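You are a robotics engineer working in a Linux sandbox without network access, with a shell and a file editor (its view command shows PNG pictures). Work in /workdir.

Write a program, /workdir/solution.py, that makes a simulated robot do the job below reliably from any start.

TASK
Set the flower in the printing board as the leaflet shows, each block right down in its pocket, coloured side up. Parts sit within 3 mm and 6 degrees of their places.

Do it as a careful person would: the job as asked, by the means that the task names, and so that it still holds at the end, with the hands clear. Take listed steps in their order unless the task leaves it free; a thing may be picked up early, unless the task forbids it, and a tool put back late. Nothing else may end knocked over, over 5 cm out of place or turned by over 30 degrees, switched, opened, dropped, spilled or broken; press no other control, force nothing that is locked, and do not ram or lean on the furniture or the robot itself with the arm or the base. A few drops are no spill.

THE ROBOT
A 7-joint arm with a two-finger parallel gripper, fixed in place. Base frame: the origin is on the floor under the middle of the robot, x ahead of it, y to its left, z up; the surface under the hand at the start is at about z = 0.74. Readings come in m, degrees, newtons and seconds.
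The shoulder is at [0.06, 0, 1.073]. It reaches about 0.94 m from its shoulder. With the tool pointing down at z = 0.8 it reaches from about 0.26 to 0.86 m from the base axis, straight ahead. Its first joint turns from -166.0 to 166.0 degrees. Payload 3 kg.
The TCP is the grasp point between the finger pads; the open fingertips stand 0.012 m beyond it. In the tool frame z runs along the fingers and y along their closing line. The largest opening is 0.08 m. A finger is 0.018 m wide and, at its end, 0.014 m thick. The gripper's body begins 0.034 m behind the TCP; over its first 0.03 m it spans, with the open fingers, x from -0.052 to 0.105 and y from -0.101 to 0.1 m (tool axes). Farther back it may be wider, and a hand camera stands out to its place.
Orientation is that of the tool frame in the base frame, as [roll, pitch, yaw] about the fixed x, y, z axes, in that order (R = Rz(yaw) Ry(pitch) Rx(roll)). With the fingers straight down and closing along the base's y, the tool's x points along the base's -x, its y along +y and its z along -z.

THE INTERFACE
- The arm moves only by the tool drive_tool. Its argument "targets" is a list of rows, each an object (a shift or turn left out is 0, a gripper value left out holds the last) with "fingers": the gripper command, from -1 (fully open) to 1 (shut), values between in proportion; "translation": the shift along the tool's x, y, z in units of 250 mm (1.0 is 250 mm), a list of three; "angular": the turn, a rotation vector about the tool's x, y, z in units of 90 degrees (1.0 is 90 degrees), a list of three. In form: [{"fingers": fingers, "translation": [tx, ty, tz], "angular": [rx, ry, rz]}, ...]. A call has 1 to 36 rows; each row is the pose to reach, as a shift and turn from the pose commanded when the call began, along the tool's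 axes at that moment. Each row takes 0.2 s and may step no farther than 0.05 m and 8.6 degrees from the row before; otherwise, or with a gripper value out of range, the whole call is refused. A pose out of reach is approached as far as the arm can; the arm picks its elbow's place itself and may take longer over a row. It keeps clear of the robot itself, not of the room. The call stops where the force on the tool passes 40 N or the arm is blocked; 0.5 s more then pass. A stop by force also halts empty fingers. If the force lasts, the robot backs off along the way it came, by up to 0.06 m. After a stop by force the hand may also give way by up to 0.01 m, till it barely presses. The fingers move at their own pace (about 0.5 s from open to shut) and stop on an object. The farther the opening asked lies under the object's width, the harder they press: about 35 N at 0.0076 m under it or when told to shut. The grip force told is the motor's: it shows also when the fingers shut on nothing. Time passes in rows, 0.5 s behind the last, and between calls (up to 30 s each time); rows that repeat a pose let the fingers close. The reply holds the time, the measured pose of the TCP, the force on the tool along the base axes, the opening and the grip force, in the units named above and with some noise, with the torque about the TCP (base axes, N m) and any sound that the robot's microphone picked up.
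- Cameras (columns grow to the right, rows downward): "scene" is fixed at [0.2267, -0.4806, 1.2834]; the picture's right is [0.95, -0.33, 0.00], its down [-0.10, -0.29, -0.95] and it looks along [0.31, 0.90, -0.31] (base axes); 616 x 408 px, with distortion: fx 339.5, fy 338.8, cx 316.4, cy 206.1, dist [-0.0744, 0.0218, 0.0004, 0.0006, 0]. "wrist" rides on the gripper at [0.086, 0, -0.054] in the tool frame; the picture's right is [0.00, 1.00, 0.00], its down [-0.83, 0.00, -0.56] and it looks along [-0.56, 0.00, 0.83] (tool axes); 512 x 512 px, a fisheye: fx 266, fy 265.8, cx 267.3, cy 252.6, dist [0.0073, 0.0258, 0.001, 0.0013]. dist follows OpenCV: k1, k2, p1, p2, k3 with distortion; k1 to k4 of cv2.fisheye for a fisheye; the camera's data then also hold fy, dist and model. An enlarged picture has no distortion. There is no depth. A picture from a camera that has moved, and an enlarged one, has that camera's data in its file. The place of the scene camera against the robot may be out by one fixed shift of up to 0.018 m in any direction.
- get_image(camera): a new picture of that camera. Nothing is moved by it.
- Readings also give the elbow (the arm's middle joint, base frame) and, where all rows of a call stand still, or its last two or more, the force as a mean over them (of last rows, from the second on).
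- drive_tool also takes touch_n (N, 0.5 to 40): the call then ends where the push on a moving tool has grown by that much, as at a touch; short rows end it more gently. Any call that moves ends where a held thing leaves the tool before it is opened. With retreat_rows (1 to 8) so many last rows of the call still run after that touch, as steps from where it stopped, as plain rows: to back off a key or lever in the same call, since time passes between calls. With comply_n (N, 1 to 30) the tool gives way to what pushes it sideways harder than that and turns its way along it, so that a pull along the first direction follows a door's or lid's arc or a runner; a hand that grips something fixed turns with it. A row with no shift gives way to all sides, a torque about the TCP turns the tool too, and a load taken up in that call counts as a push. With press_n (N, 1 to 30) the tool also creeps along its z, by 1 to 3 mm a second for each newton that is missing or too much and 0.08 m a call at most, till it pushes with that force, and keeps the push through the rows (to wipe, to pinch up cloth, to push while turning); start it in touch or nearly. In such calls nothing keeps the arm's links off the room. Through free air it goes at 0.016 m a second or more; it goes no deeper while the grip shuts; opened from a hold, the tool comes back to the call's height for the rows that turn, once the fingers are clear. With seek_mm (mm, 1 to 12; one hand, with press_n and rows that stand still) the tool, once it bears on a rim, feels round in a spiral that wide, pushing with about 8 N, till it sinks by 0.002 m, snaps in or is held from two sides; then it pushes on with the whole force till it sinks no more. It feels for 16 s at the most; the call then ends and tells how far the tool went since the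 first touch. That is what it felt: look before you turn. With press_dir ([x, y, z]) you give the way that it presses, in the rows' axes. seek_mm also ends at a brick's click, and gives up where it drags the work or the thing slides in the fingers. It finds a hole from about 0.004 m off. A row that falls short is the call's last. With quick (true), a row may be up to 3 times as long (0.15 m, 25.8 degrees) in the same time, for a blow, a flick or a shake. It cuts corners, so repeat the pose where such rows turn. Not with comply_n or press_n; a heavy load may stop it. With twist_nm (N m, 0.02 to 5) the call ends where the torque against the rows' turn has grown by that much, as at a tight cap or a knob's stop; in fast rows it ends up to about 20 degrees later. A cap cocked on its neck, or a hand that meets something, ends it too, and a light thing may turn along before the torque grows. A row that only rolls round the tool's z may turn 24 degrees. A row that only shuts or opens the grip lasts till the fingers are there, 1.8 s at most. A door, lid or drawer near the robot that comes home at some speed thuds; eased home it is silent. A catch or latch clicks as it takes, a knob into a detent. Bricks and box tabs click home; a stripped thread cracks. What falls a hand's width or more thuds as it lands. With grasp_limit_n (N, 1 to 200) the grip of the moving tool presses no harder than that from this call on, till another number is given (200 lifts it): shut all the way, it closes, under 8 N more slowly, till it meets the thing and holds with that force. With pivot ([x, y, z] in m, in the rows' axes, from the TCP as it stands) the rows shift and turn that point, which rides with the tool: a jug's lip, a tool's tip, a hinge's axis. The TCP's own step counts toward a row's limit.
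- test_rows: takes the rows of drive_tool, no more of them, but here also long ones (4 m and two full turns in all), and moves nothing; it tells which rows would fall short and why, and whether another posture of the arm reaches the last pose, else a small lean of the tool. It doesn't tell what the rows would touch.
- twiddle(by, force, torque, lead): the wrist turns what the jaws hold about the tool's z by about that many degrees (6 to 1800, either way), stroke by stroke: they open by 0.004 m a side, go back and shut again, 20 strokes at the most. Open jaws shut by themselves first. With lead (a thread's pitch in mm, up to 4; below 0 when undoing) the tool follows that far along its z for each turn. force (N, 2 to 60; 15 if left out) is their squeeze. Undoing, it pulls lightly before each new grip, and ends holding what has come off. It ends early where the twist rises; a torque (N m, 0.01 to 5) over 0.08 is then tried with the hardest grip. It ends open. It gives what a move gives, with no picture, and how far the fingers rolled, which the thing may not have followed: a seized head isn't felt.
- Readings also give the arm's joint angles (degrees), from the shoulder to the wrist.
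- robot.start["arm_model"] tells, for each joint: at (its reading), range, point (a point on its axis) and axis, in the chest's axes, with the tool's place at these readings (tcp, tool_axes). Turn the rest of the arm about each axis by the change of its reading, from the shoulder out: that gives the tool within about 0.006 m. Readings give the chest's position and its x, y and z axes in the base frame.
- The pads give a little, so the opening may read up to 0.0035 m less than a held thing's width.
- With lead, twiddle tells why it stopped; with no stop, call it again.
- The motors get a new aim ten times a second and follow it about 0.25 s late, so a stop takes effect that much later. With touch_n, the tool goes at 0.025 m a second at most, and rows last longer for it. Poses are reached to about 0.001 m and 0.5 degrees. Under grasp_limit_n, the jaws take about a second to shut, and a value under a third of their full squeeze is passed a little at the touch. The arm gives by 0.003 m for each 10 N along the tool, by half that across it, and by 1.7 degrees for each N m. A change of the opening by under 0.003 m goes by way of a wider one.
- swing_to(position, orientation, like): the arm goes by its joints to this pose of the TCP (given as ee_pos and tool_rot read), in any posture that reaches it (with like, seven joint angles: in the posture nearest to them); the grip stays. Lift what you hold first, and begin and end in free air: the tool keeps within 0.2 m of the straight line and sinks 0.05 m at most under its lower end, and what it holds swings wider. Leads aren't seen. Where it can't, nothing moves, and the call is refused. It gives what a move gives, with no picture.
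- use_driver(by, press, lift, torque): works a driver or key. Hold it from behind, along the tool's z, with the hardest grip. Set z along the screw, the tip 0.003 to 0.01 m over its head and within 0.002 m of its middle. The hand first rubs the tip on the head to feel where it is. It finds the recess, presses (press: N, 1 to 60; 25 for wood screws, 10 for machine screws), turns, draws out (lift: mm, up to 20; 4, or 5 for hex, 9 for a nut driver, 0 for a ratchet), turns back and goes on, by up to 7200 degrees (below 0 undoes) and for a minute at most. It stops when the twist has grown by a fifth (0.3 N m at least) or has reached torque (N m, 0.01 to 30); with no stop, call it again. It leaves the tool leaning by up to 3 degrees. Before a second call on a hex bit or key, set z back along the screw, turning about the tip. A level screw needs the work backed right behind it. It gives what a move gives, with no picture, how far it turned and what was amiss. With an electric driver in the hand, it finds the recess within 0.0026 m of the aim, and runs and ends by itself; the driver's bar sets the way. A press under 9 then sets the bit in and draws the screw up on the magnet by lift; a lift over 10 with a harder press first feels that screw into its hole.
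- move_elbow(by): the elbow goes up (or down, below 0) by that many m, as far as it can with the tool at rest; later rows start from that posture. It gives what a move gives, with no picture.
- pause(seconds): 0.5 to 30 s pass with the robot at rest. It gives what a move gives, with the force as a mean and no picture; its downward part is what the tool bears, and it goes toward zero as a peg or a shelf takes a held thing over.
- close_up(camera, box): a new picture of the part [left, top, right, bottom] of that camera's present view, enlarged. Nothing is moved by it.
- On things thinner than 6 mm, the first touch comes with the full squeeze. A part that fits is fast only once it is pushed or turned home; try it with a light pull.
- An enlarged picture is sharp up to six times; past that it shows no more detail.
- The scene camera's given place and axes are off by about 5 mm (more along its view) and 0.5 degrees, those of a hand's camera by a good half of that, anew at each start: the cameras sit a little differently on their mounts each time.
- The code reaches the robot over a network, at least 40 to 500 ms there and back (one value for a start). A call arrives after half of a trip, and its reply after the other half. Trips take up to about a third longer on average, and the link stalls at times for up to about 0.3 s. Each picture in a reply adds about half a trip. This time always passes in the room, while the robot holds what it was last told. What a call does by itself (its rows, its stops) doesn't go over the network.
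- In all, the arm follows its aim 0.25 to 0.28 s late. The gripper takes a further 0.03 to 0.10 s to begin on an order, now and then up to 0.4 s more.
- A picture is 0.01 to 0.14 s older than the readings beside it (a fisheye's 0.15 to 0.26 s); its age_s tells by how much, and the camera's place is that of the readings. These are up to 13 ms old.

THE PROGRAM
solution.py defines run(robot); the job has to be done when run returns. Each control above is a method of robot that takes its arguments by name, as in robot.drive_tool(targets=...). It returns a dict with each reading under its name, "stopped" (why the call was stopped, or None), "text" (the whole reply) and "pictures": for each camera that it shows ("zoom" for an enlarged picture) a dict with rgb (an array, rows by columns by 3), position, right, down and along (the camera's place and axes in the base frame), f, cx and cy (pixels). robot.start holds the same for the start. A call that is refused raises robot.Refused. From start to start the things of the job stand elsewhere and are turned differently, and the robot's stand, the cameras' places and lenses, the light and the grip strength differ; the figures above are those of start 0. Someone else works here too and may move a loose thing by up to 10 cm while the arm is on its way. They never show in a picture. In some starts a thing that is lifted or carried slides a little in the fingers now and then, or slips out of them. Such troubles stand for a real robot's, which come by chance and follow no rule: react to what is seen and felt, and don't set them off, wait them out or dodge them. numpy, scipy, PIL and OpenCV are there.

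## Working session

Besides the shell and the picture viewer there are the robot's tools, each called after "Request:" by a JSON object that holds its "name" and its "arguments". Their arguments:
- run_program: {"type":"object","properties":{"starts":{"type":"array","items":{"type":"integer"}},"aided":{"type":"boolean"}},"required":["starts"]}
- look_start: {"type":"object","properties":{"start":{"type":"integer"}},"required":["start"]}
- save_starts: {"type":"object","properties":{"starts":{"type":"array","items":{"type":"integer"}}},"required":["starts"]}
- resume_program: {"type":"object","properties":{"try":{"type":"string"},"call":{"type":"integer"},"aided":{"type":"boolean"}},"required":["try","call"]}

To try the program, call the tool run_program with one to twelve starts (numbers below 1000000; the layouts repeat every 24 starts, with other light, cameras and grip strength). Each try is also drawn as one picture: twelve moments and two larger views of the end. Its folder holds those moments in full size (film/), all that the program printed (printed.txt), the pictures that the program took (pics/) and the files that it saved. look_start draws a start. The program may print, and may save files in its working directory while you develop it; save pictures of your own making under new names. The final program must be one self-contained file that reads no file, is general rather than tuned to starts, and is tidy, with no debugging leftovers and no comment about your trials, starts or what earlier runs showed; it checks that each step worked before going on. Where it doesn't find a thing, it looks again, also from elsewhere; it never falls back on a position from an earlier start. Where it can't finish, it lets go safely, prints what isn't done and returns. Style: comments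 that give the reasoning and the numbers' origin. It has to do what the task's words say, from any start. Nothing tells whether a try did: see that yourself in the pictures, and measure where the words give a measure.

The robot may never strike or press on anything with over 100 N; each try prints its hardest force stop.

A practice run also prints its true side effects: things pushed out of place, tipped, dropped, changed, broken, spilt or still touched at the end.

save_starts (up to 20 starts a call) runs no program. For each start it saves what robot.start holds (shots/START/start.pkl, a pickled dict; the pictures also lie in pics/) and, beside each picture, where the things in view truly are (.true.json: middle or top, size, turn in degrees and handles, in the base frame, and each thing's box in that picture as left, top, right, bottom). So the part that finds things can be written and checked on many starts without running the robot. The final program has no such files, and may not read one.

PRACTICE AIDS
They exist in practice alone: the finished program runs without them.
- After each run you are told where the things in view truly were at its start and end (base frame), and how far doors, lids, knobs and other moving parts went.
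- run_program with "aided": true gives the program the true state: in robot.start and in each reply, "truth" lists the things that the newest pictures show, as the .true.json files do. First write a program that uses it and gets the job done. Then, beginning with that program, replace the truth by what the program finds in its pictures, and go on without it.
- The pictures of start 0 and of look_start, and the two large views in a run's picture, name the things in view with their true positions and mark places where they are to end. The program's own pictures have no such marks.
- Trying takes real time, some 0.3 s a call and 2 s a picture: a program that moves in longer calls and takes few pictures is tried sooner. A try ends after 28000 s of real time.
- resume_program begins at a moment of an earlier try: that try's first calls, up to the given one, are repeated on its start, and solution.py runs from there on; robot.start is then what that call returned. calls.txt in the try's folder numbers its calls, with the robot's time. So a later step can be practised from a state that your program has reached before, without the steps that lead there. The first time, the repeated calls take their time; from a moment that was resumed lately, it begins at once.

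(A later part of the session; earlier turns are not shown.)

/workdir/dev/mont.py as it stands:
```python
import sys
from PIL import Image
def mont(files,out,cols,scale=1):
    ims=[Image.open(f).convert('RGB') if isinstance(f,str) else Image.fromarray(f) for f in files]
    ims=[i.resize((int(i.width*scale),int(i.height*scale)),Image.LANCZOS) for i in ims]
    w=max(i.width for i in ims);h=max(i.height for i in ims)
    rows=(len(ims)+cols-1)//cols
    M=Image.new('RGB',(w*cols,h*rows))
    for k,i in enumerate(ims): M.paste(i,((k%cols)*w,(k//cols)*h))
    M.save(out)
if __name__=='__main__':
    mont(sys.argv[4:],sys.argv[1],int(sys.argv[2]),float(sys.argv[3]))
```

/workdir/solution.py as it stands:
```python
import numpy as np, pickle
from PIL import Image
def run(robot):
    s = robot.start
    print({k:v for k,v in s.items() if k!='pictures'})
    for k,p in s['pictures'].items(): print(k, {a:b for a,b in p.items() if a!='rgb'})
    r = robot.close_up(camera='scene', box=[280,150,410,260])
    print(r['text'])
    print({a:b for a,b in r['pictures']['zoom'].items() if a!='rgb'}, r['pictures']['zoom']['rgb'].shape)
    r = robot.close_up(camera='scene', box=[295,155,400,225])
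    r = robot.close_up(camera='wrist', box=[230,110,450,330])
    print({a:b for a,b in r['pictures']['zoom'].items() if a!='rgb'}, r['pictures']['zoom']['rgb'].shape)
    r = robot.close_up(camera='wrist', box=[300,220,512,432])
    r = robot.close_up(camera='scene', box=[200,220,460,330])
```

View /workdir/dev/m1.png

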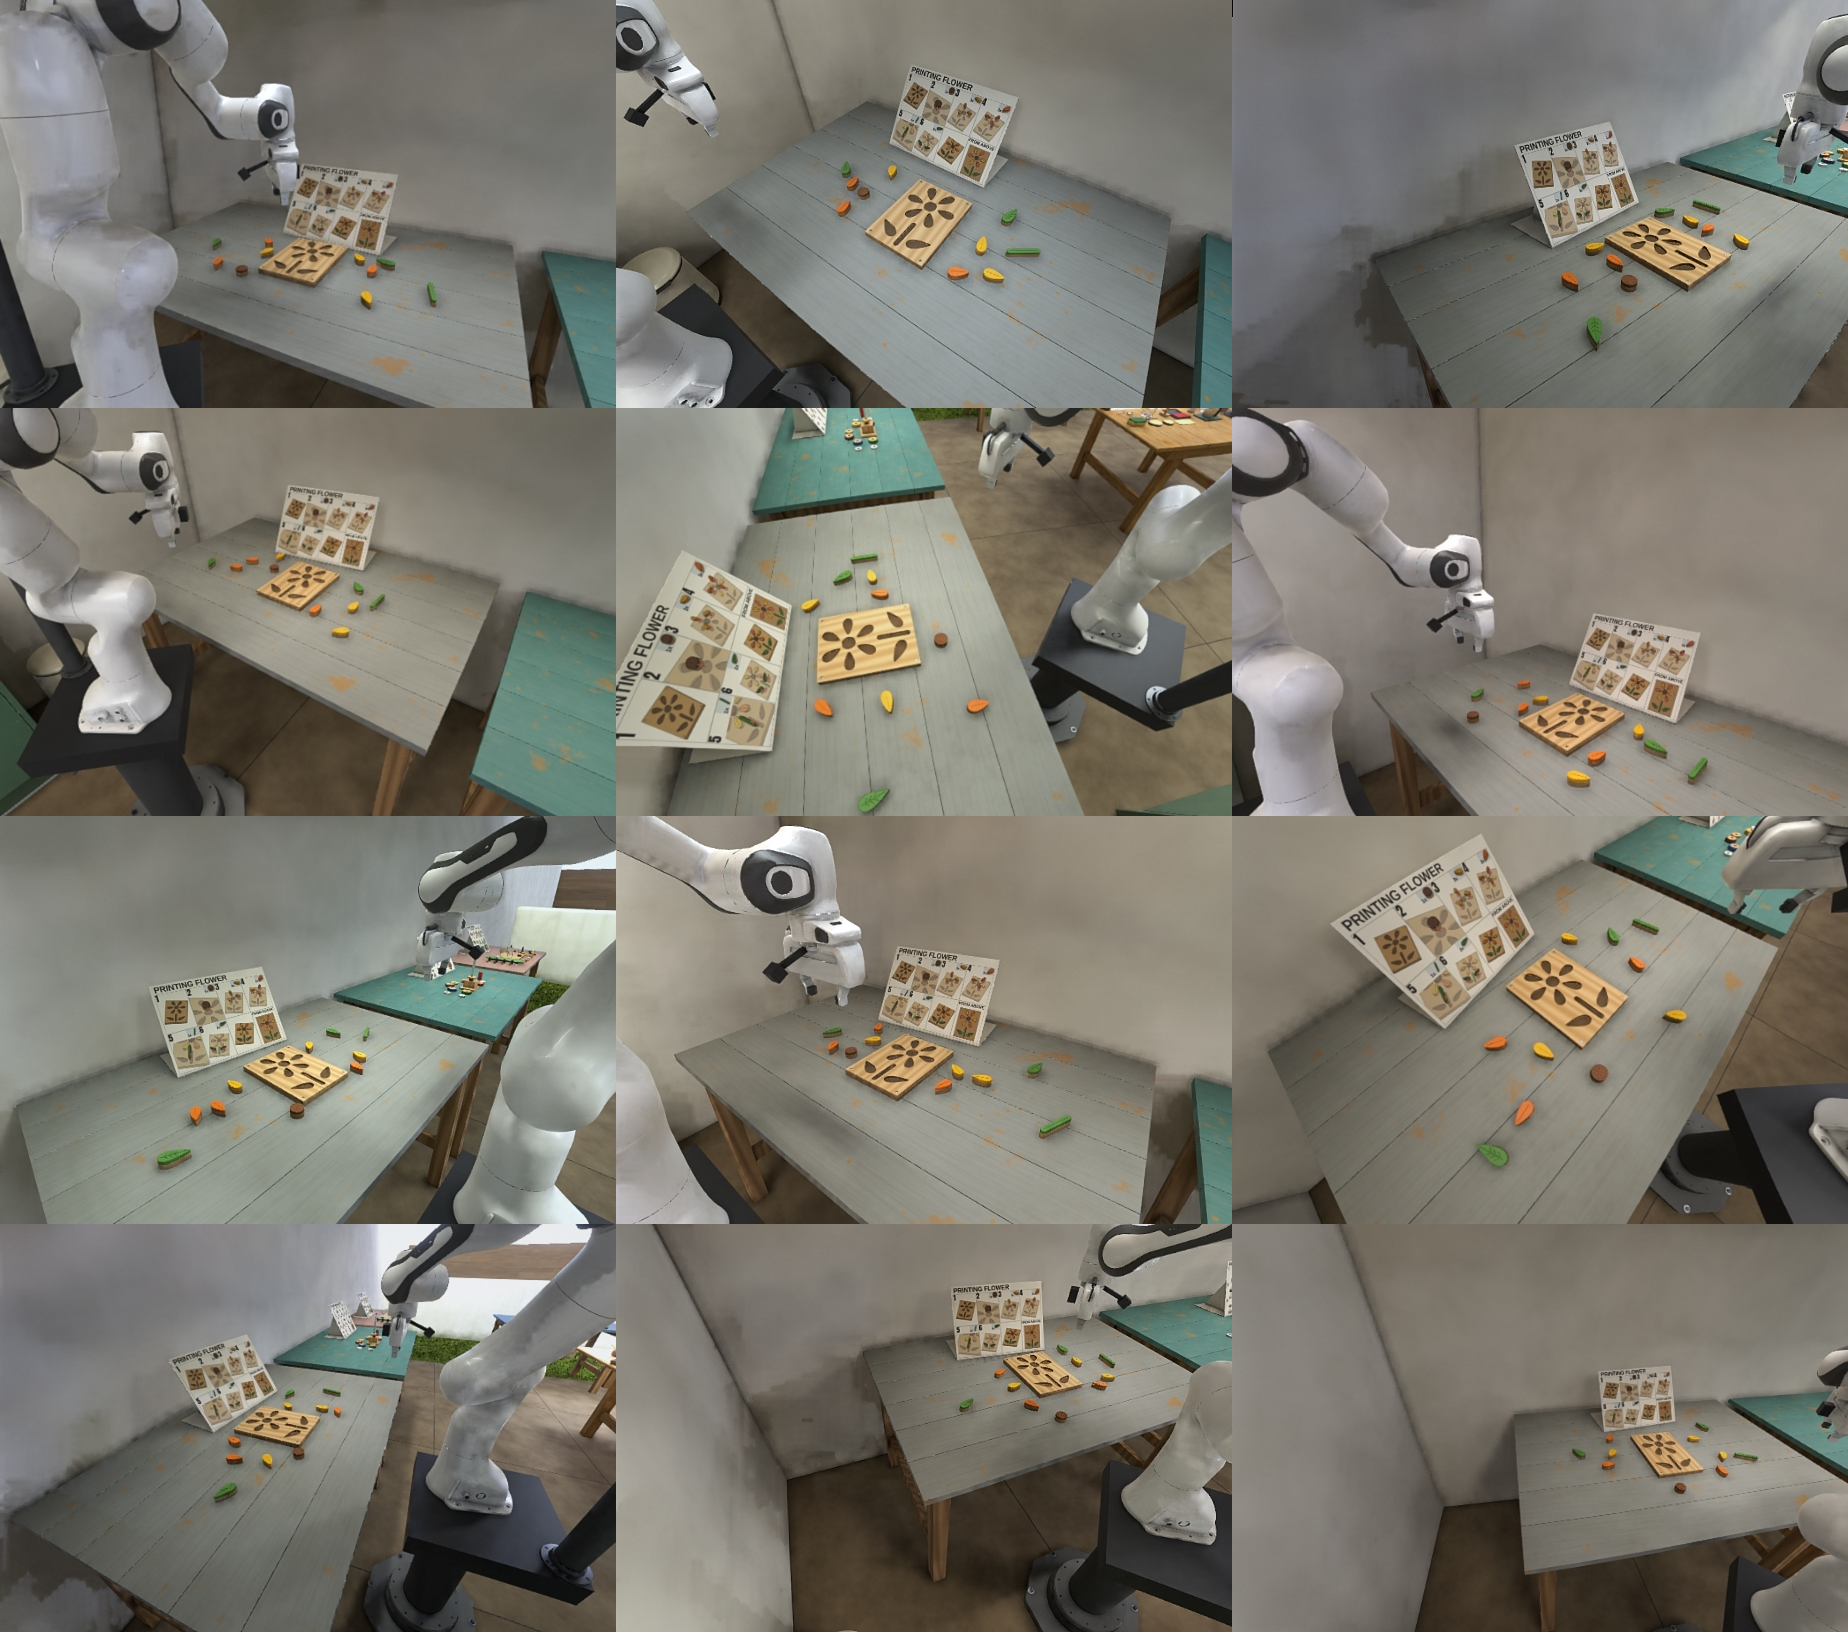

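View /workdir/dev/m2.png

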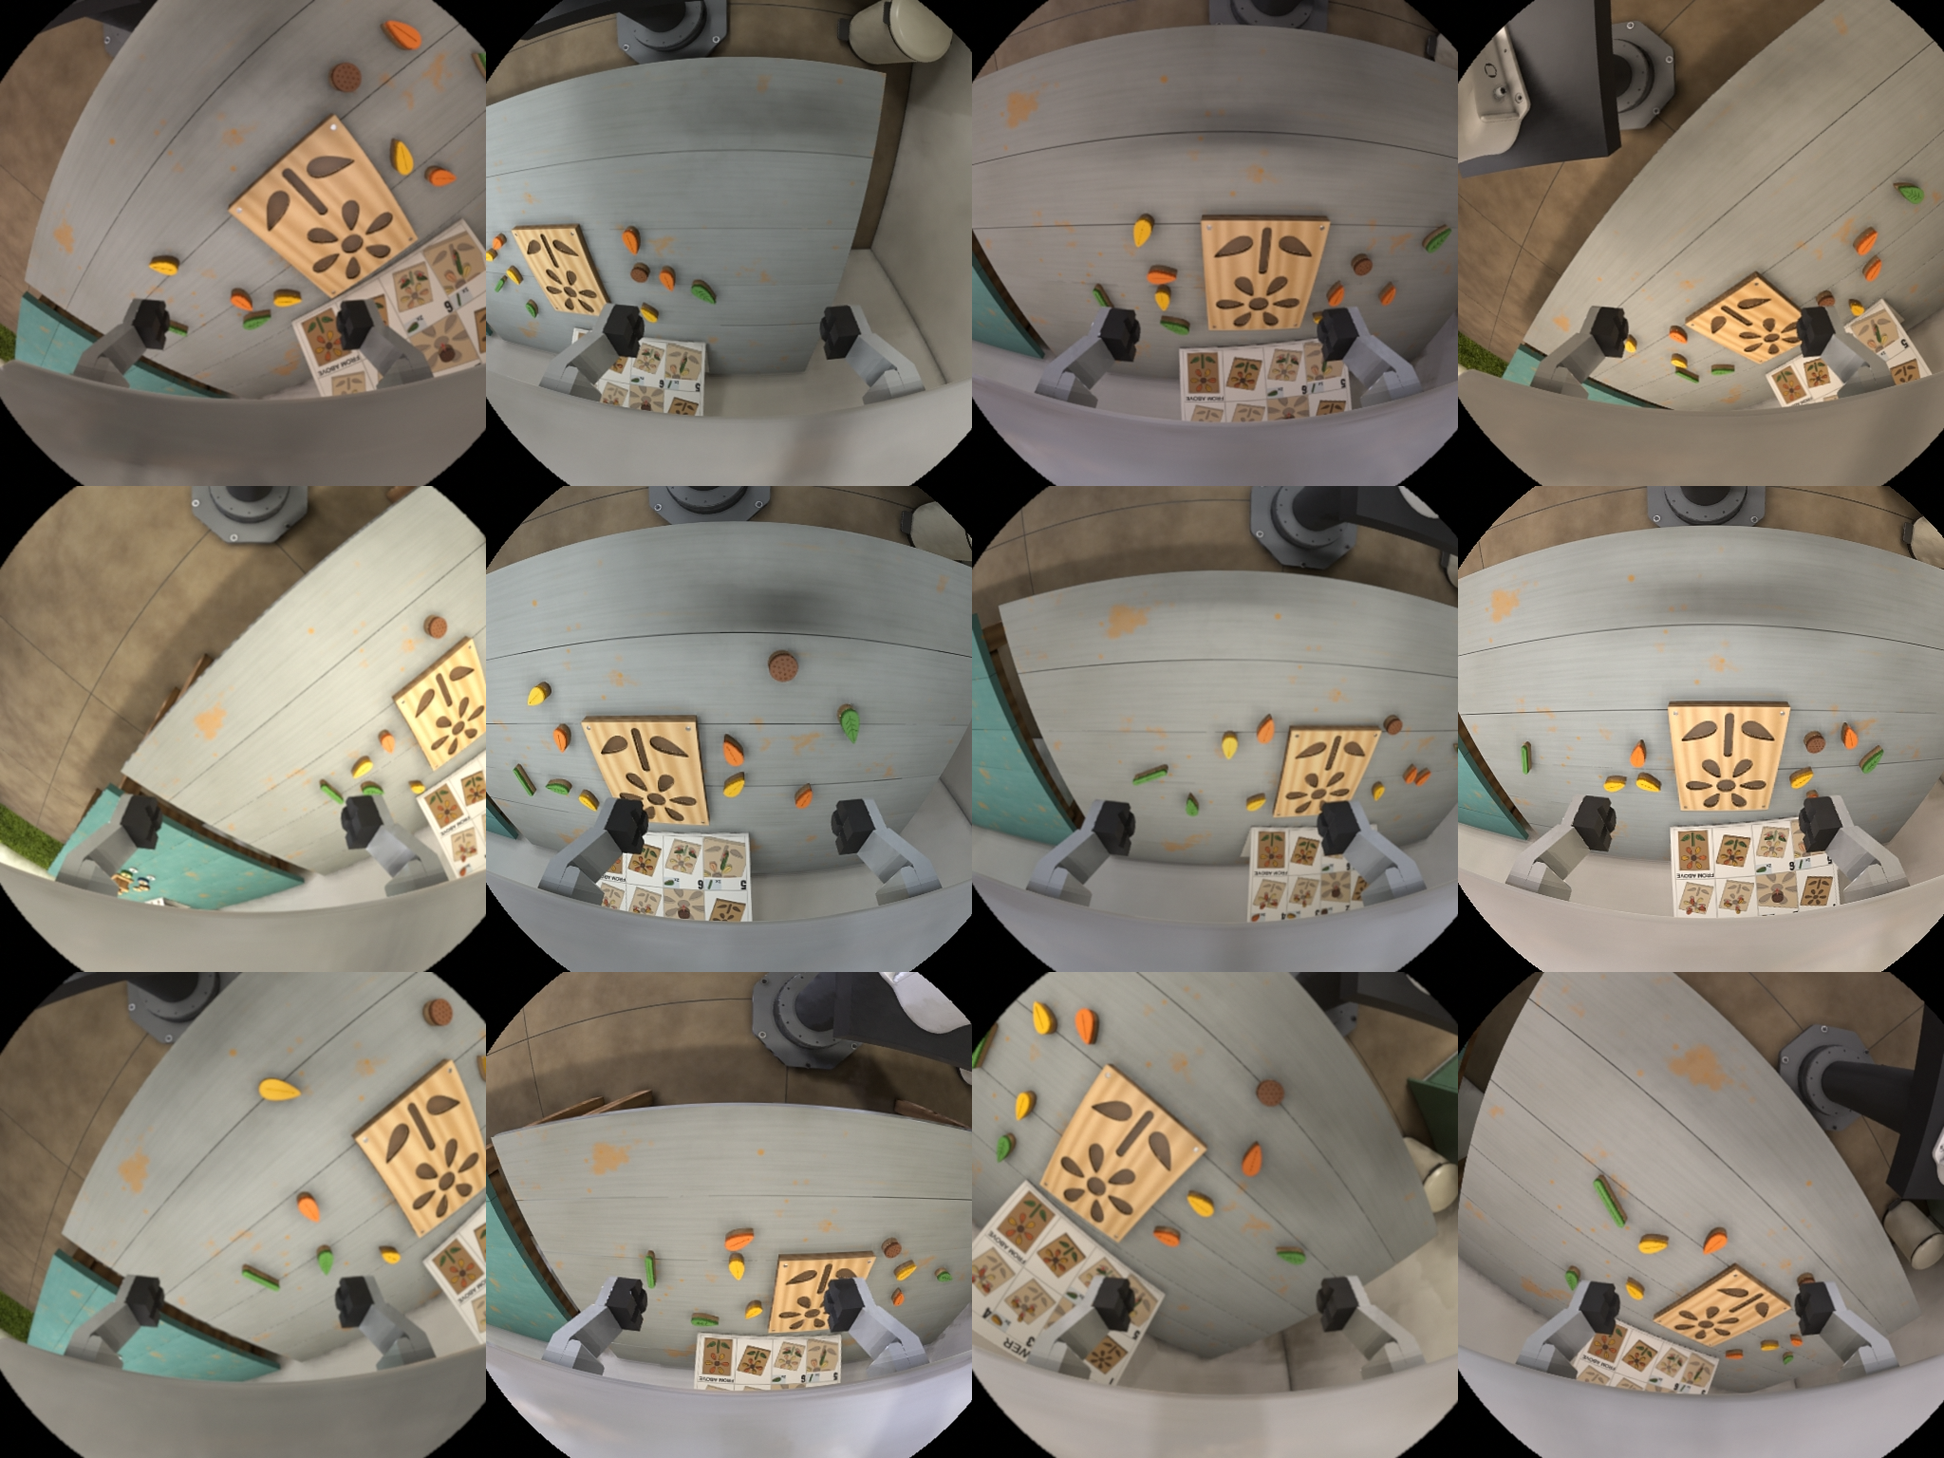

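```bash
cd /workdir; cat > dev/geo.py <<'E'
import numpy as np, cv2, json, pickle
from PIL import Image
def load(path):
    p=json.load(open(path+'.json')); p={k:(np.array(v) if isinstance(v,list) else v) for k,v in p.items()}
    p['rgb']=np.array(Image.open(path+'.png').convert('RGB')); return p
def project(p,P):
    R=np.array([p['right'],p['down'],p['along']]); u,_,vt=np.linalg.svd(R); R=u@vt
    q=(P-p['position'])@R.T
    x,y,z=q[...,0],q[...,1],q[...,2]
    m=p.get('model'); d=p.get('dist')
    if m=='fisheye':
        r=np.hypot(x,y)+1e-12; t=np.arctan2(r,z); td=t*(1+d[0]*t**2+d[1]*t**4+d[2]*t**6+d[3]*t**8); a,b=x/r*td,y/r*td
    else:
        z=np.maximum(z,1e-6); a,b=x/z,y/z
        if m=='radial':
            r2=a*a+b*b; k=1+d[0]*r2+d[1]*r2**2+d[4]*r2**3
            a,b=a*k+2*d[2]*a*b+d[3]*(r2+2*a*a), b*k+d[2]*(r2+2*b*b)+2*d[3]*a*b
    return np.stack([p['f']*a+p['cx'],p.get('fy',p['f'])*b+p['cy']],-1)
def rect(p,c,yaw,z,half,res):
    n=np.arange(-half[0],half[0],res); m=np.arange(half[1],-half[1],-res)
    X,Y=np.meshgrid(n,m); cs,sn=np.cos(yaw),np.sin(yaw)
    P=np.stack([c[0]+cs*X-sn*Y,c[1]+sn*X+cs*Y,0*X+z],-1)
    uv=project(p,P).astype(np.float32)
    return cv2.remap(p['rgb'],uv[...,0],uv[...,1],cv2.INTER_CUBIC)
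E
cd dev; python3 - <<'E'
from geo import *
from mont import mont
ims=[]
for i in (0,2,5,7):
    s=pickle.load(open(f'/workdir/shots/{i}/start.pkl','rb'))
    c=(0.55,0.45) if i==0 else (0.7,0)
    im=rect(s['pictures']['wrist'],c,0,0.756,(0.3,0.3),0.001)
    for k in range(0,600,100): im[k,:]=255; im[:,k]=255
    ims.append(im)
mont(ims,'m1.png',2)
E
```

```text
(no output)
```

View /workdir/dev/m1.png

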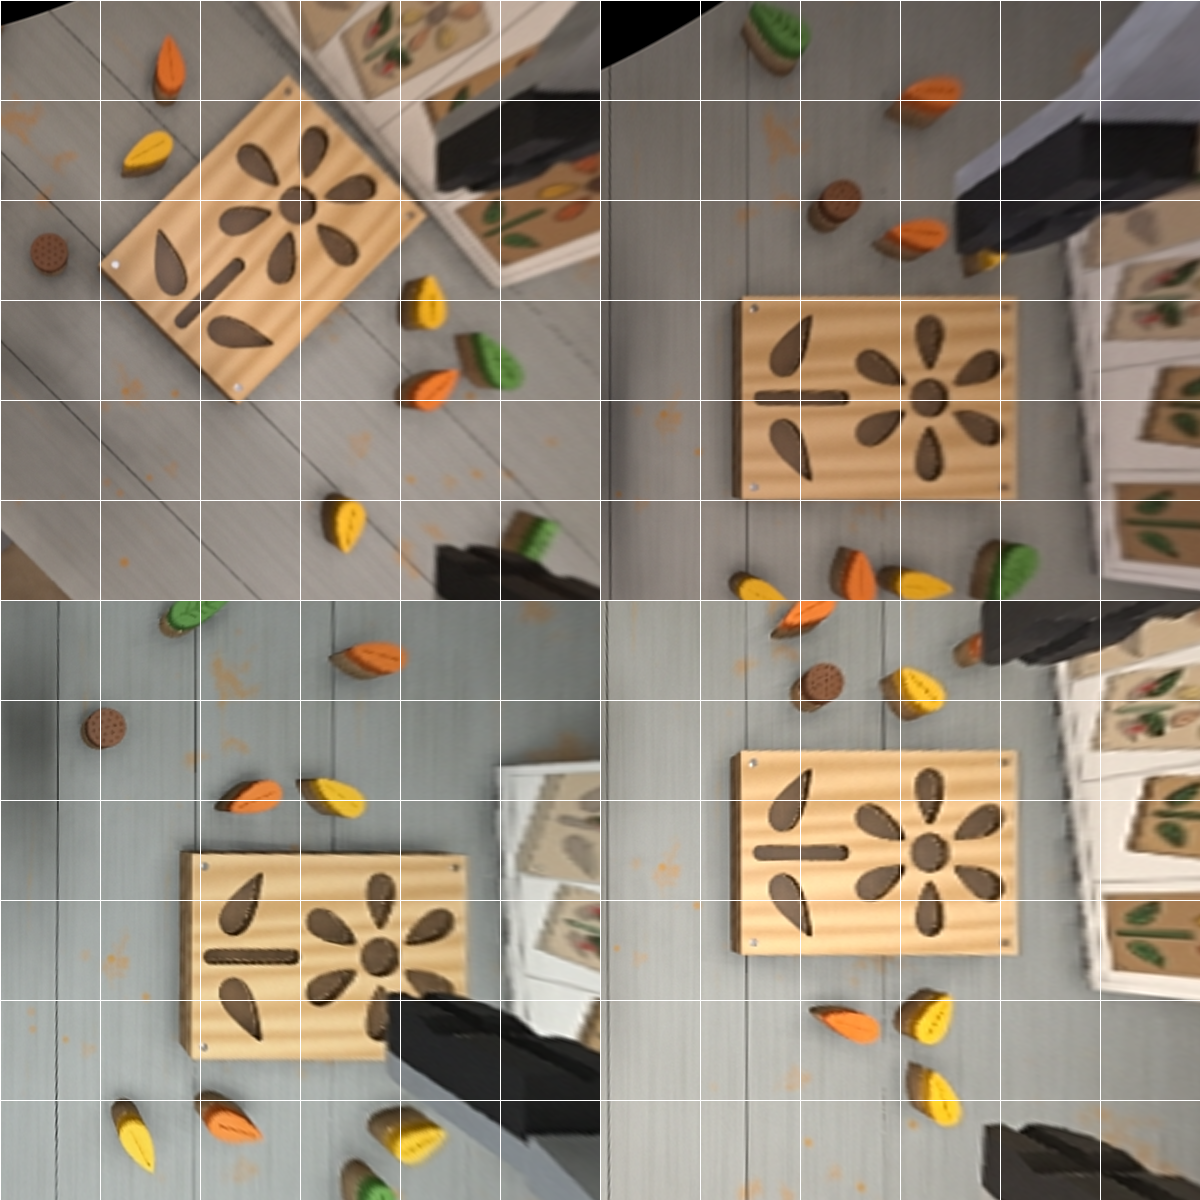

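```bash
cd /workdir; cat > dev/base0.py <<'E'
import numpy as np, pickle, cv2
from scipy.spatial.transform import Rotation as Rot
def Rz(a): return Rot.from_euler('z',a,degrees=True).as_matrix()
def Ry(a): return Rot.from_euler('y',a,degrees=True).as_matrix()
def down(h,lean=0): return Rz(h)@Ry(-lean)@np.diag([-1.,1,-1])
def project(p,P):
    R=np.array([p['right'],p['down'],p['along']])
    q=(np.asarray(P)-p['position'])@R.T
    x,y,z=q[...,0],q[...,1],q[...,2]; d=p['dist']
    r=np.hypot(x,y)+1e-12; t=np.arctan2(r,z); td=t*(1+d[0]*t**2+d[1]*t**4+d[2]*t**6+d[3]*t**8); a,b=x/r*td,y/r*td
    return np.stack([p['f']*a+p['cx'],p.get('fy',p['f'])*b+p['cy']],-1)
class A:
    def __init__(s,robot): s.robot=robot; s.r=robot.start; s.log=[]
    def pose(s): return np.array(s.r['ee_pos']),Rot.from_euler('xyz',s.r['tool_rot'],degrees=True).as_matrix()
    def go(s,p,R,g=None,step=0.04,**k):
        p0,R0=s.pose(); d=R0.T@(np.array(p)-p0); w=Rot.from_matrix(R0.T@R).as_rotvec(degrees=True)
        n=int(max(1,np.ceil(np.linalg.norm(d)/step),np.ceil(np.linalg.norm(w)/8)))
        rows=[dict(translation=(d*i/n/.25).tolist(),angular=(w*i/n/90).tolist()) for i in range(1,n+1)]
        if g is not None:
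            for r in rows: r['fingers']=g
        s.r=s.robot.drive_tool(targets=rows,**k)
        print('go',np.round(p,4),'->',s.r['text'].replace('\n',' | '),list(s.r['pictures']))
        return s.r
    def shot(s,tag,c=None,rad=None):
        r=s.robot.get_image(camera='wrist'); s.log.append((tag,r,s.r))
        if c is not None:
            for cc,rr in zip(c,rad):
                uv=project(r['pictures']['wrist'],[np.array(cc)+rr*np.array([np.cos(t),np.sin(t),0]) for t in np.arange(0,6.3,.3)])
                m=(uv.max(0)+uv.min(0))/2; h=(uv.max(0)-uv.min(0)).max()/2
                box=np.clip([m[0]-h,m[1]-h,m[0]+h,m[1]+h],0,511).astype(int).tolist()
                z=s.robot.close_up(camera='wrist',box=box); s.log.append((tag+'z',z,s.r)); print(tag,box,z['text'],list(z))
E
cat dev/base0.py > solution.py; cat >> solution.py <<'E'
def run(robot):
    a=A(robot)
    B=np.array([0.63,-0.057,0.756]); F=B+[0.05,0,0]; L=B+[-0.075,0,0]
    a.go([0.70,-0.04,1.03],down(0,10)); a.shot('leaflet')
    for box in ([130,100,400,370],[150,120,280,250],[260,120,390,250],[150,220,280,350],[260,220,390,350]):
        robot.close_up(camera='wrist',box=box)
    for h in (0,-90,0,90,175):
        d=Rz(h)@[1,0,0]
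        a.go(B+[-0.02,0,0.19]+0.0*d,down(h)); a.shot(f'board{h}',[B,F,L],[0.15,0.09,0.09])
    a.go(B+[0,0,0.2],down(90))
    a.go(B+[0.05,0,0.12],down(0,-34)); a.shot('nadir',[B,F,L,F+[0,0.055,0],L+[-0.01,0.05,0],L,F],[0.15,0.09,0.09,0.04,0.045,0.055,0.03])
    for tag,c in (('centre',[0.505,0.172]),('yellow',[0.539,-0.233]),('leaf',[0.6,0.292]),('stalk',[0.769,-0.418])):
        c=np.array(c+[0.763])
        if tag=='stalk':
            a.go([0.6,0,0.9],down(0)); a.go(c+[-0.06,0.035,0.12],down(-30))
        else: a.go(c+[0.0,0,0.09],down(0,-20))
        a.shot(tag,[c],[0.055])
    a.go([0.55,-0.057,0.9],down(0),1)
    for xy in ([0.46,-0.057],[0.615,0.02],[0.679,-0.057]):
        a.go(xy+[0.79],down(0),1)
        a.go(xy+[0.745],down(0),1,step=0.002,touch_n=3)
        print(robot.pause(seconds=0.5)['text'])
        a.shot('touch')
        a.go(xy+[0.79],down(0),1)
    pickle.dump(a.log,open('log.pkl','wb'))
E
```

```text
(no output)
```

Request:
{"name": "run_program", "arguments": {"starts": [5], "aided": true}}

```text
start 5: the program ran to its end; ended at 78 s after 71 calls; force stops 0; side effects: none; picture: runs/003_start5/film.png
truly, at the start (base frame, m): flower centre block middle [0.505, 0.172, 0.751], turned 135.0 degrees; yellow petal block middle [0.733, 0.107, 0.752], turned -35.0 degrees; orange petal block middle [0.632, -0.216, 0.752], turned 165.0 degrees; yellow petal block middle [0.539, -0.233, 0.752], turned 118.0 degrees; orange petal block middle [0.65, 0.104, 0.752], turned 24.0 degrees; yellow petal block middle [0.812, -0.229, 0.752], turned -153.0 degrees; orange petal block middle [0.77, 0.244, 0.752], turned -14.0 degrees; stalk block middle [0.769, -0.418, 0.751], turned 0.0 degrees; leaf block middle [0.773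, -0.304, 0.752], turned -95.0 degrees; leaf block middle [0.6, 0.292, 0.752], turned 24.0 degrees
truly, at the end (base frame, m): flower centre block middle [0.505, 0.172, 0.751], turned 135.0 degrees; yellow petal block middle [0.733, 0.107, 0.752], turned -35.0 degrees; orange petal block middle [0.632, -0.216, 0.752], turned 165.0 degrees; yellow petal block middle [0.539, -0.233, 0.752], turned 118.0 degrees; orange petal block middle [0.65, 0.104, 0.752], turned 24.0 degrees; yellow petal block middle [0.812, -0.229, 0.752], turned -153.0 degrees; orange petal block middle [0.77, 0.244, 0.752], turned -14.0 degrees; stalk block middle [0.769, -0.418, 0.751], turned 0.0 degrees; leaf block middle [0.773, -0.304, 0.752], turned -95.0 degrees; leaf block middle [0.6, 0.292, 0.752], turned 24.0 degrees; flower leaflet middle [1.024, -0.065, 0.873], turned -86.0 degrees
[0.0, 0.0, 1.0]]
go [0.615 0.02  0.79 ] -> clock: 71.2 | ee_pos: [0.6149, 0.0191, 0.7899] | tool_rot: [179.8, -0.2, -180.0] | contact_force: [-0.2, -0.4, 0.3] | moment: [0.04, -0.02, 0.01] | finger_gap: 0.0 | grip_force: 31.5 | joint angles: [13.2, 30.0, -10.2, 124.7, 11.9, 26.4, -6.4] | elbow: [0.2879, 0.0383, 1.3075] | joints allow a turn about the tool's z of: [160.0, -250.0] | chest position: [-0.0001, -0.0001, 1.0728] | chest axes: [[1.0, 0.0, 0.0], [0.0, 1.0, 0.0], [0.0, 0.0, 1.0]] []
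go [ 0.679 -0.057  0.79 ] -> clock: 72.7 | ee_pos: [0.6783, -0.0573, 0.7908] | tool_rot: [-179.8, -0.2, -180.0] | contact_force: [0.4, 0.6, 0.7] | moment: [0.01, -0.01, -0.01] | finger_gap: 0.0 | grip_force: 31.5 | joint angles: [5.4, 37.6, -10.7, 110.0, 11.5, 33.5, -12.8] | elbow: [0.3175, 0.0086, 1.2733] | joints allow a turn about the tool's z of: [160.0, -240.0] | chest position: [-0.0001, -0.0001, 1.0728] | chest axes: [[1.0, -0.0001, 0.0], [0.0001, 1.0, 0.0], [0.0, 0.0, 1.0]] []
go [ 0.679 -0.057  0.745] -> clock: 75.8 | ee_pos: [0.679, -0.0567, 0.7724] | tool_rot: [179.9, 0.2, -180.0] | contact_force: [0.6, -0.4, -0.5] | moment: [0.0, 0.02, 0.03] | finger_gap: 0.0 | grip_force: 31.8 | joint angles: [4.7, 39.9, -9.8, 109.4, 12.3, 31.5, -13.4] | elbow: [0.3279, 0.0082, 1.2629] | joints allow a turn about the tool's z of: [160.0, -240.0] | chest position: [-0.0001, -0.0001, 1.0728] | chest axes: [[1.0, 0.0, 0.0], [0.0, 1.0, 0.0], [0.0, 0.0, 1.0]] | stopped in row 11: the force on the tool changed by as much as was asked; the commanded pose now lies on the row's line, as far along as the tool got []
clock: 77.0
ee_pos: [0.679, -0.0568, 0.7724]
tool_rot: [179.9, 0.2, -180.0]
contact_force: [-0.6, -1.0, 0.8]
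mean force: [-0.25, -0.08, 0.34]
moment: [-0.02, 0.02, 0.02]
finger_gap: 0.0
grip_force: 32.1
joint angles: [4.7, 39.9, -9.8, 109.4, 12.3, 31.5, -13.4]
elbow: [0.3279, 0.0082, 1.2629]
chest position: [-0.0001, -0.0001, 1.0728]
chest axes: [[1.0, 0.0, 0.0], [0.0, 1.0, 0.0], [0.0, 0.0, 1.0]]
go [ 0.679 -0.057  0.79 ] -> clock: 78.2 | ee_pos: [0.6791, -0.0563, 0.7893] | tool_rot: [-179.8, 0.0, -180.0] | contact_force: [0.0, 1.4, -0.8] | moment: [-0.05, 0.0, 0.02] | finger_gap: 0.0 | grip_force: 31.6 | joint angles: [5.4, 37.8, -10.5, 109.9, 11.4, 33.2, -12.6] | elbow: [0.3184, 0.0097, 1.2703] | joints allow a turn about the tool's z of: [160.0, -240.0] | chest position: [-0.0001, 0.0, 1.0728] | chest axes: [[1.0, 0.0, 0.0], [0.0, 1.0, -0.0001], [0.0, 0.0001, 1.0]] []
```

```bash
cd /workdir; ls runs runs/003_start5 runs/003_start5/pics | tr '\n' ' '; sed -e 's/| elbow[^|]*//; s/| chest position[^|]*//; s/| chest axes[^|]*//; s/| joints allow[^|]*//; s/| moment[^|]*//; s/| finger_gap[^|]*//; s/| grip_force[^|]*//' runs/003_start5/printed.txt | grep -v '^chest\|^elbow\|^joint\|^moment\|^finger\|^grip\|^clock\|times' | cut -c1-260
```

```text
runs: 001_start0 003_start5  runs/003_start5: calls.txt film film.png log.pkl pics printed.txt solution.py  runs/003_start5/pics: 000_scene.json 000_scene.png 000_wrist.json 000_wrist.png 002_wrist.json 002_wrist.png 003_zoom.json 003_zoom.png 004_zoom.json 004_zoom.png 005_zoom.json 005_zoom.png 006_zoom.json 006_zoom.png 007_zoom.json 007_zoom.png 010_wrist.json 010_wrist.png 011_zoom.json 011_zoom.png 012_zoom.json 012_zoom.png 013_zoom.json 013_zoom.png 015_wrist.json 015_wrist.png 016_zoom.json 016_zoom.png 017_zoom.json 017_zoom.png 019_zoom.json 019_zoom.png 021_wrist.json 021_wrist.png 022_zoom.json 022_zoom.png 023_zoom.json 023_zoom.png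 024_zoom.json 024_zoom.png 027_wrist.json 027_wrist.png 028_zoom.json 028_zoom.png 029_zoom.json 029_zoom.png 030_zoom.json 030_zoom.png 032_wrist.json 032_wrist.png 033_zoom.json 033_zoom.png 034_zoom.json 034_zoom.png 036_zoom.json 036_zoom.png 040_wrist.json 040_wrist.png 041_zoom.json 041_zoom.png 042_zoom.json 042_zoom.png 043_zoom.json 043_zoom.png 044_zoom.json 044_zoom.png 045_zoom.json 045_zoom.png 046_zoom.json 046_zoom.png 047_zoom.json 047_zoom.png 049_wrist.json 049_wrist.png 051_zoom.json 051_zoom.png 053_wrist.json 053_wrist.png 054_zoom.json 054_zoom.png 057_wrist.json 057_wrist.png 058_zoom.json 058_zoom.png 062_wrist.json 062_wrist.png 063_zoom.json 063_zoom.png 070_wrist.json 070_wrist.png 076_wrist.json 076_wrist.png 082_wrist.json 082_wrist.png go [ 0.7  -0.04  1.03] -> clock: 2.8 | ee_pos: [0.7009, -0.0387, 1.0288] | tool_rot: [-179.9, 10.1, -179.8] | contact_force: [-0.3, 0.7, 0.6] | joint angles: [4.5, 13.6, -8.6, 110.1, 3.5, 46.4, -6.1] 
go [ 0.61  -0.057  0.946] -> clock: 7.2 | ee_pos: [0.6103, -0.0572, 0.9464] | tool_rot: [-180.0, -0.2, 179.8] | contact_force: [0.1, -0.3, -0.1] | joint angles: [3.4, 10.4, -9.5, 125.1, 2.4, 44.9, -7.4] 
go [ 0.61  -0.057  0.946] -> clock: 11.5 | ee_pos: [0.6095, -0.0572, 0.9474] | tool_rot: [180.0, 0.0, 89.8] | contact_force: [0.5, 0.8, -0.6] | joint angles: [10.8, 10.5, -16.9, 125.3, 4.3, 44.7, 81.2] 
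go [ 0.61  -0.057  0.946] -> clock: 15.9 | ee_pos: [0.6095, -0.0578, 0.9457] | tool_rot: [-180.0, -0.1, -179.5] | contact_force: [-1.0, 0.3, -1.0] | joint angles: [2.4, 10.3, -8.5, 125.4, 2.2, 44.6, -8.0] 
go [ 0.61  -0.057  0.946] -> clock: 20.2 | ee_pos: [0.6099, -0.0573, 0.946] | tool_rot: [-179.8, -0.1, -90.1] | contact_force: [-0.3, 0.2, -1.0] | joint angles: [-5.6, 10.1, -0.4, 125.5, 0.0, 44.1, -95.8] 
go [ 0.61  -0.057  0.946] -> clock: 24.4 | ee_pos: [0.6101, -0.0571, 0.946] | tool_rot: [-179.8, -0.2, -5.2] | contact_force: [-0.6, 0.3, 0.0] | joint angles: [-13.2, 10.3, 7.4, 125.5, -1.6, 44.2, -179.6] 
go [ 0.63  -0.057  0.956] -> clock: 28.6 | ee_pos: [0.6298, -0.056, 0.9559] | tool_rot: [179.9, 0.2, -90.2] | contact_force: [-0.7, -0.2, -0.2] | joint angles: [-5.8, 12.3, 0.1, 120.7, 0.2, 47.1, -95.6] 
go [ 0.68  -0.057  0.876] -> clock: 31.7 | ee_pos: [0.6799, -0.0572, 0.8752] | tool_rot: [180.0, -34.2, -179.9] | contact_force: [-0.4, 0.2, 0.1] | joint angles: [4.4, 49.8, -13.1, 71.2, 5.8, 94.0, -8.7] 
go [0.505 0.172 0.853] -> clock: 36.6 | ee_pos: [0.5046, 0.1715, 0.8517] | tool_rot: [-179.9, -19.8, -179.8] | contact_force: [-0.3, -0.3, 0.5] | joint angles: [24.1, 18.2, -4.9, 127.8, 9.7, 53.3, 12.0] 
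go [ 0.539 -0.233  0.853] -> clock: 40.1 | ee_pos: [0.539, -0.234, 0.8541] | tool_rot: [-180.0, -20.4, 179.8] | contact_force: [-0.1, 0.3, 0.1] | joint angles: [-2.2, 27.2, -22.5, 115.7, 2.3, 57.7, -25.5] 
go [0.6   0.292 0.853] -> clock: 44.3 | ee_pos: [0.598, 0.2936, 0.854] | tool_rot: [-179.8, -19.8, -179.8] | contact_force: [-0.7, -1.3, -0.9] | joint angles: [28.9, 36.7, -3.0, 96.2, 11.2, 65.6, 19.7] 
go [0.6 0.  0.9] -> clock: 48.0 | ee_pos: [0.5985, -0.0003, 0.8974] | tool_rot: [179.9, 0.2, 179.9] | contact_force: [0.3, 0.2, -0.3] | joint angles: [15.7, 13.8, -15.6, 129.7, 6.2, 36.9, -4.4] 
go [ 0.709 -0.383  0.883] -> clock: 50.9 | ee_pos: [0.7094, -0.3825, 0.8843] | tool_rot: [-179.9, -0.2, 149.9] | contact_force: [0.3, -0.9, -0.5] | joint angles: [-15.6, 51.8, -22.2, 70.6, 19.7, 61.4, -9.4] 
go [ 0.55  -0.057  0.9  ] -> clock: 54.3 | ee_pos: [0.5516, -0.0589, 0.8995] | tool_rot: [-179.9, 0.3, -179.9] | contact_force: [-0.7, 0.0, -0.6] | joint angles: [10.7, 7.5, -17.3, 138.4, 3.9, 34.2, -9.7] 
go [ 0.46  -0.057  0.79 ] -> clock: 56.6 | ee_pos: [0.4588, -0.0565, 0.7903] | tool_rot: [179.9, 0.1, 180.0] | contact_force: [0.3, -1.1, -0.4] | joint angles: [6.1, 15.0, -10.9, 154.0, 14.9, 11.5, -19.1] 
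go [ 0.46  -0.057  0.745] -> clock: 61.5 | ee_pos: [0.459, -0.0571, 0.7523] | tool_rot: [179.9, -0.2, -180.0] | contact_force: [0.7, -0.1, -0.3] | joint angles: [1.2, 22.7, -5.2, 151.5, 18.8, 6.5, -22.3] | stopped in row 21: the force on the tool changed by as
ee_pos: [0.459, -0.0557, 0.7525]
tool_rot: [179.9, -0.2, -180.0]
contact_force: [-0.8, 0.3, -0.2]
mean force: [0.04, 0.33, 0.31]
go [ 0.46  -0.057  0.79 ] -> clock: 64.0 | ee_pos: [0.4602, -0.055, 0.7895] | tool_rot: [179.9, -0.1, -179.9] | contact_force: [-0.1, -0.5, 0.4] | joint angles: [6.5, 15.3, -11.1, 153.5, 14.7, 11.9, -18.7] 
go [0.615 0.02  0.79 ] -> clock: 65.9 | ee_pos: [0.6156, 0.0195, 0.7907] | tool_rot: [-179.8, 0.0, 180.0] | contact_force: [0.8, 0.2, 0.2] | joint angles: [13.7, 30.0, -10.7, 124.7, 11.6, 26.3, -6.0] 
go [0.615 0.02  0.745] -> clock: 68.8 | ee_pos: [0.6148, 0.0187, 0.7724] | tool_rot: [-179.8, 0.1, 180.0] | contact_force: [-0.3, -0.2, 0.8] | joint angles: [12.9, 32.4, -9.8, 124.2, 12.4, 24.2, -6.7] | stopped in row 11: the force on the tool changed by as mu
ee_pos: [0.6148, 0.0187, 0.7725]
tool_rot: [-179.8, 0.1, 180.0]
contact_force: [-1.0, -0.1, 0.1]
mean force: [0.09, 0.09, 0.14]
go [0.615 0.02  0.79 ] -> clock: 71.2 | ee_pos: [0.6149, 0.0191, 0.7899] | tool_rot: [179.8, -0.2, -180.0] | contact_force: [-0.2, -0.4, 0.3] | joint angles: [13.2, 30.0, -10.2, 124.7, 11.9, 26.4, -6.4] 
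go [ 0.679 -0.057  0.79 ] -> clock: 72.7 | ee_pos: [0.6783, -0.0573, 0.7908] | tool_rot: [-179.8, -0.2, -180.0] | contact_force: [0.4, 0.6, 0.7] | joint angles: [5.4, 37.6, -10.7, 110.0, 11.5, 33.5, -12.8] 
go [ 0.679 -0.057  0.745] -> clock: 75.8 | ee_pos: [0.679, -0.0567, 0.7724] | tool_rot: [179.9, 0.2, -180.0] | contact_force: [0.6, -0.4, -0.5] | joint angles: [4.7, 39.9, -9.8, 109.4, 12.3, 31.5, -13.4] | stopped in row 11: the force on the tool changed by as
ee_pos: [0.679, -0.0568, 0.7724]
tool_rot: [179.9, 0.2, -180.0]
contact_force: [-0.6, -1.0, 0.8]
mean force: [-0.25, -0.08, 0.34]
go [ 0.679 -0.057  0.79 ] -> clock: 78.2 | ee_pos: [0.6791, -0.0563, 0.7893] | tool_rot: [-179.8, 0.0, -180.0] | contact_force: [0.0, 1.4, -0.8] | joint angles: [5.4, 37.8, -10.5, 109.9, 11.4, 33.2, -12.6] 
```

```bash
cd /workdir; P=runs/003_start5/pics; python3 - <<'E'
import sys; sys.path.insert(0,'dev')
from mont import mont
from PIL import Image; import numpy as np
P='runs/003_start5/pics/'
mont([np.array(Image.open(P+f).convert('RGB'))[::-1,::-1].copy() for f in ['002_wrist.png','003_zoom.png','004_zoom.png','005_zoom.png','006_zoom.png','007_zoom.png']],'dev/m1.png',3)
mont([P+f for f in ['010_wrist.png','012_zoom.png','040_wrist.png','042_zoom.png','044_zoom.png','045_zoom.png','047_zoom.png','051_zoom.png','054_zoom.png','058_zoom.png','063_zoom.png','082_wrist.png']],'dev/m2.png',4,0.95)
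E
```

```text
(no output)
```

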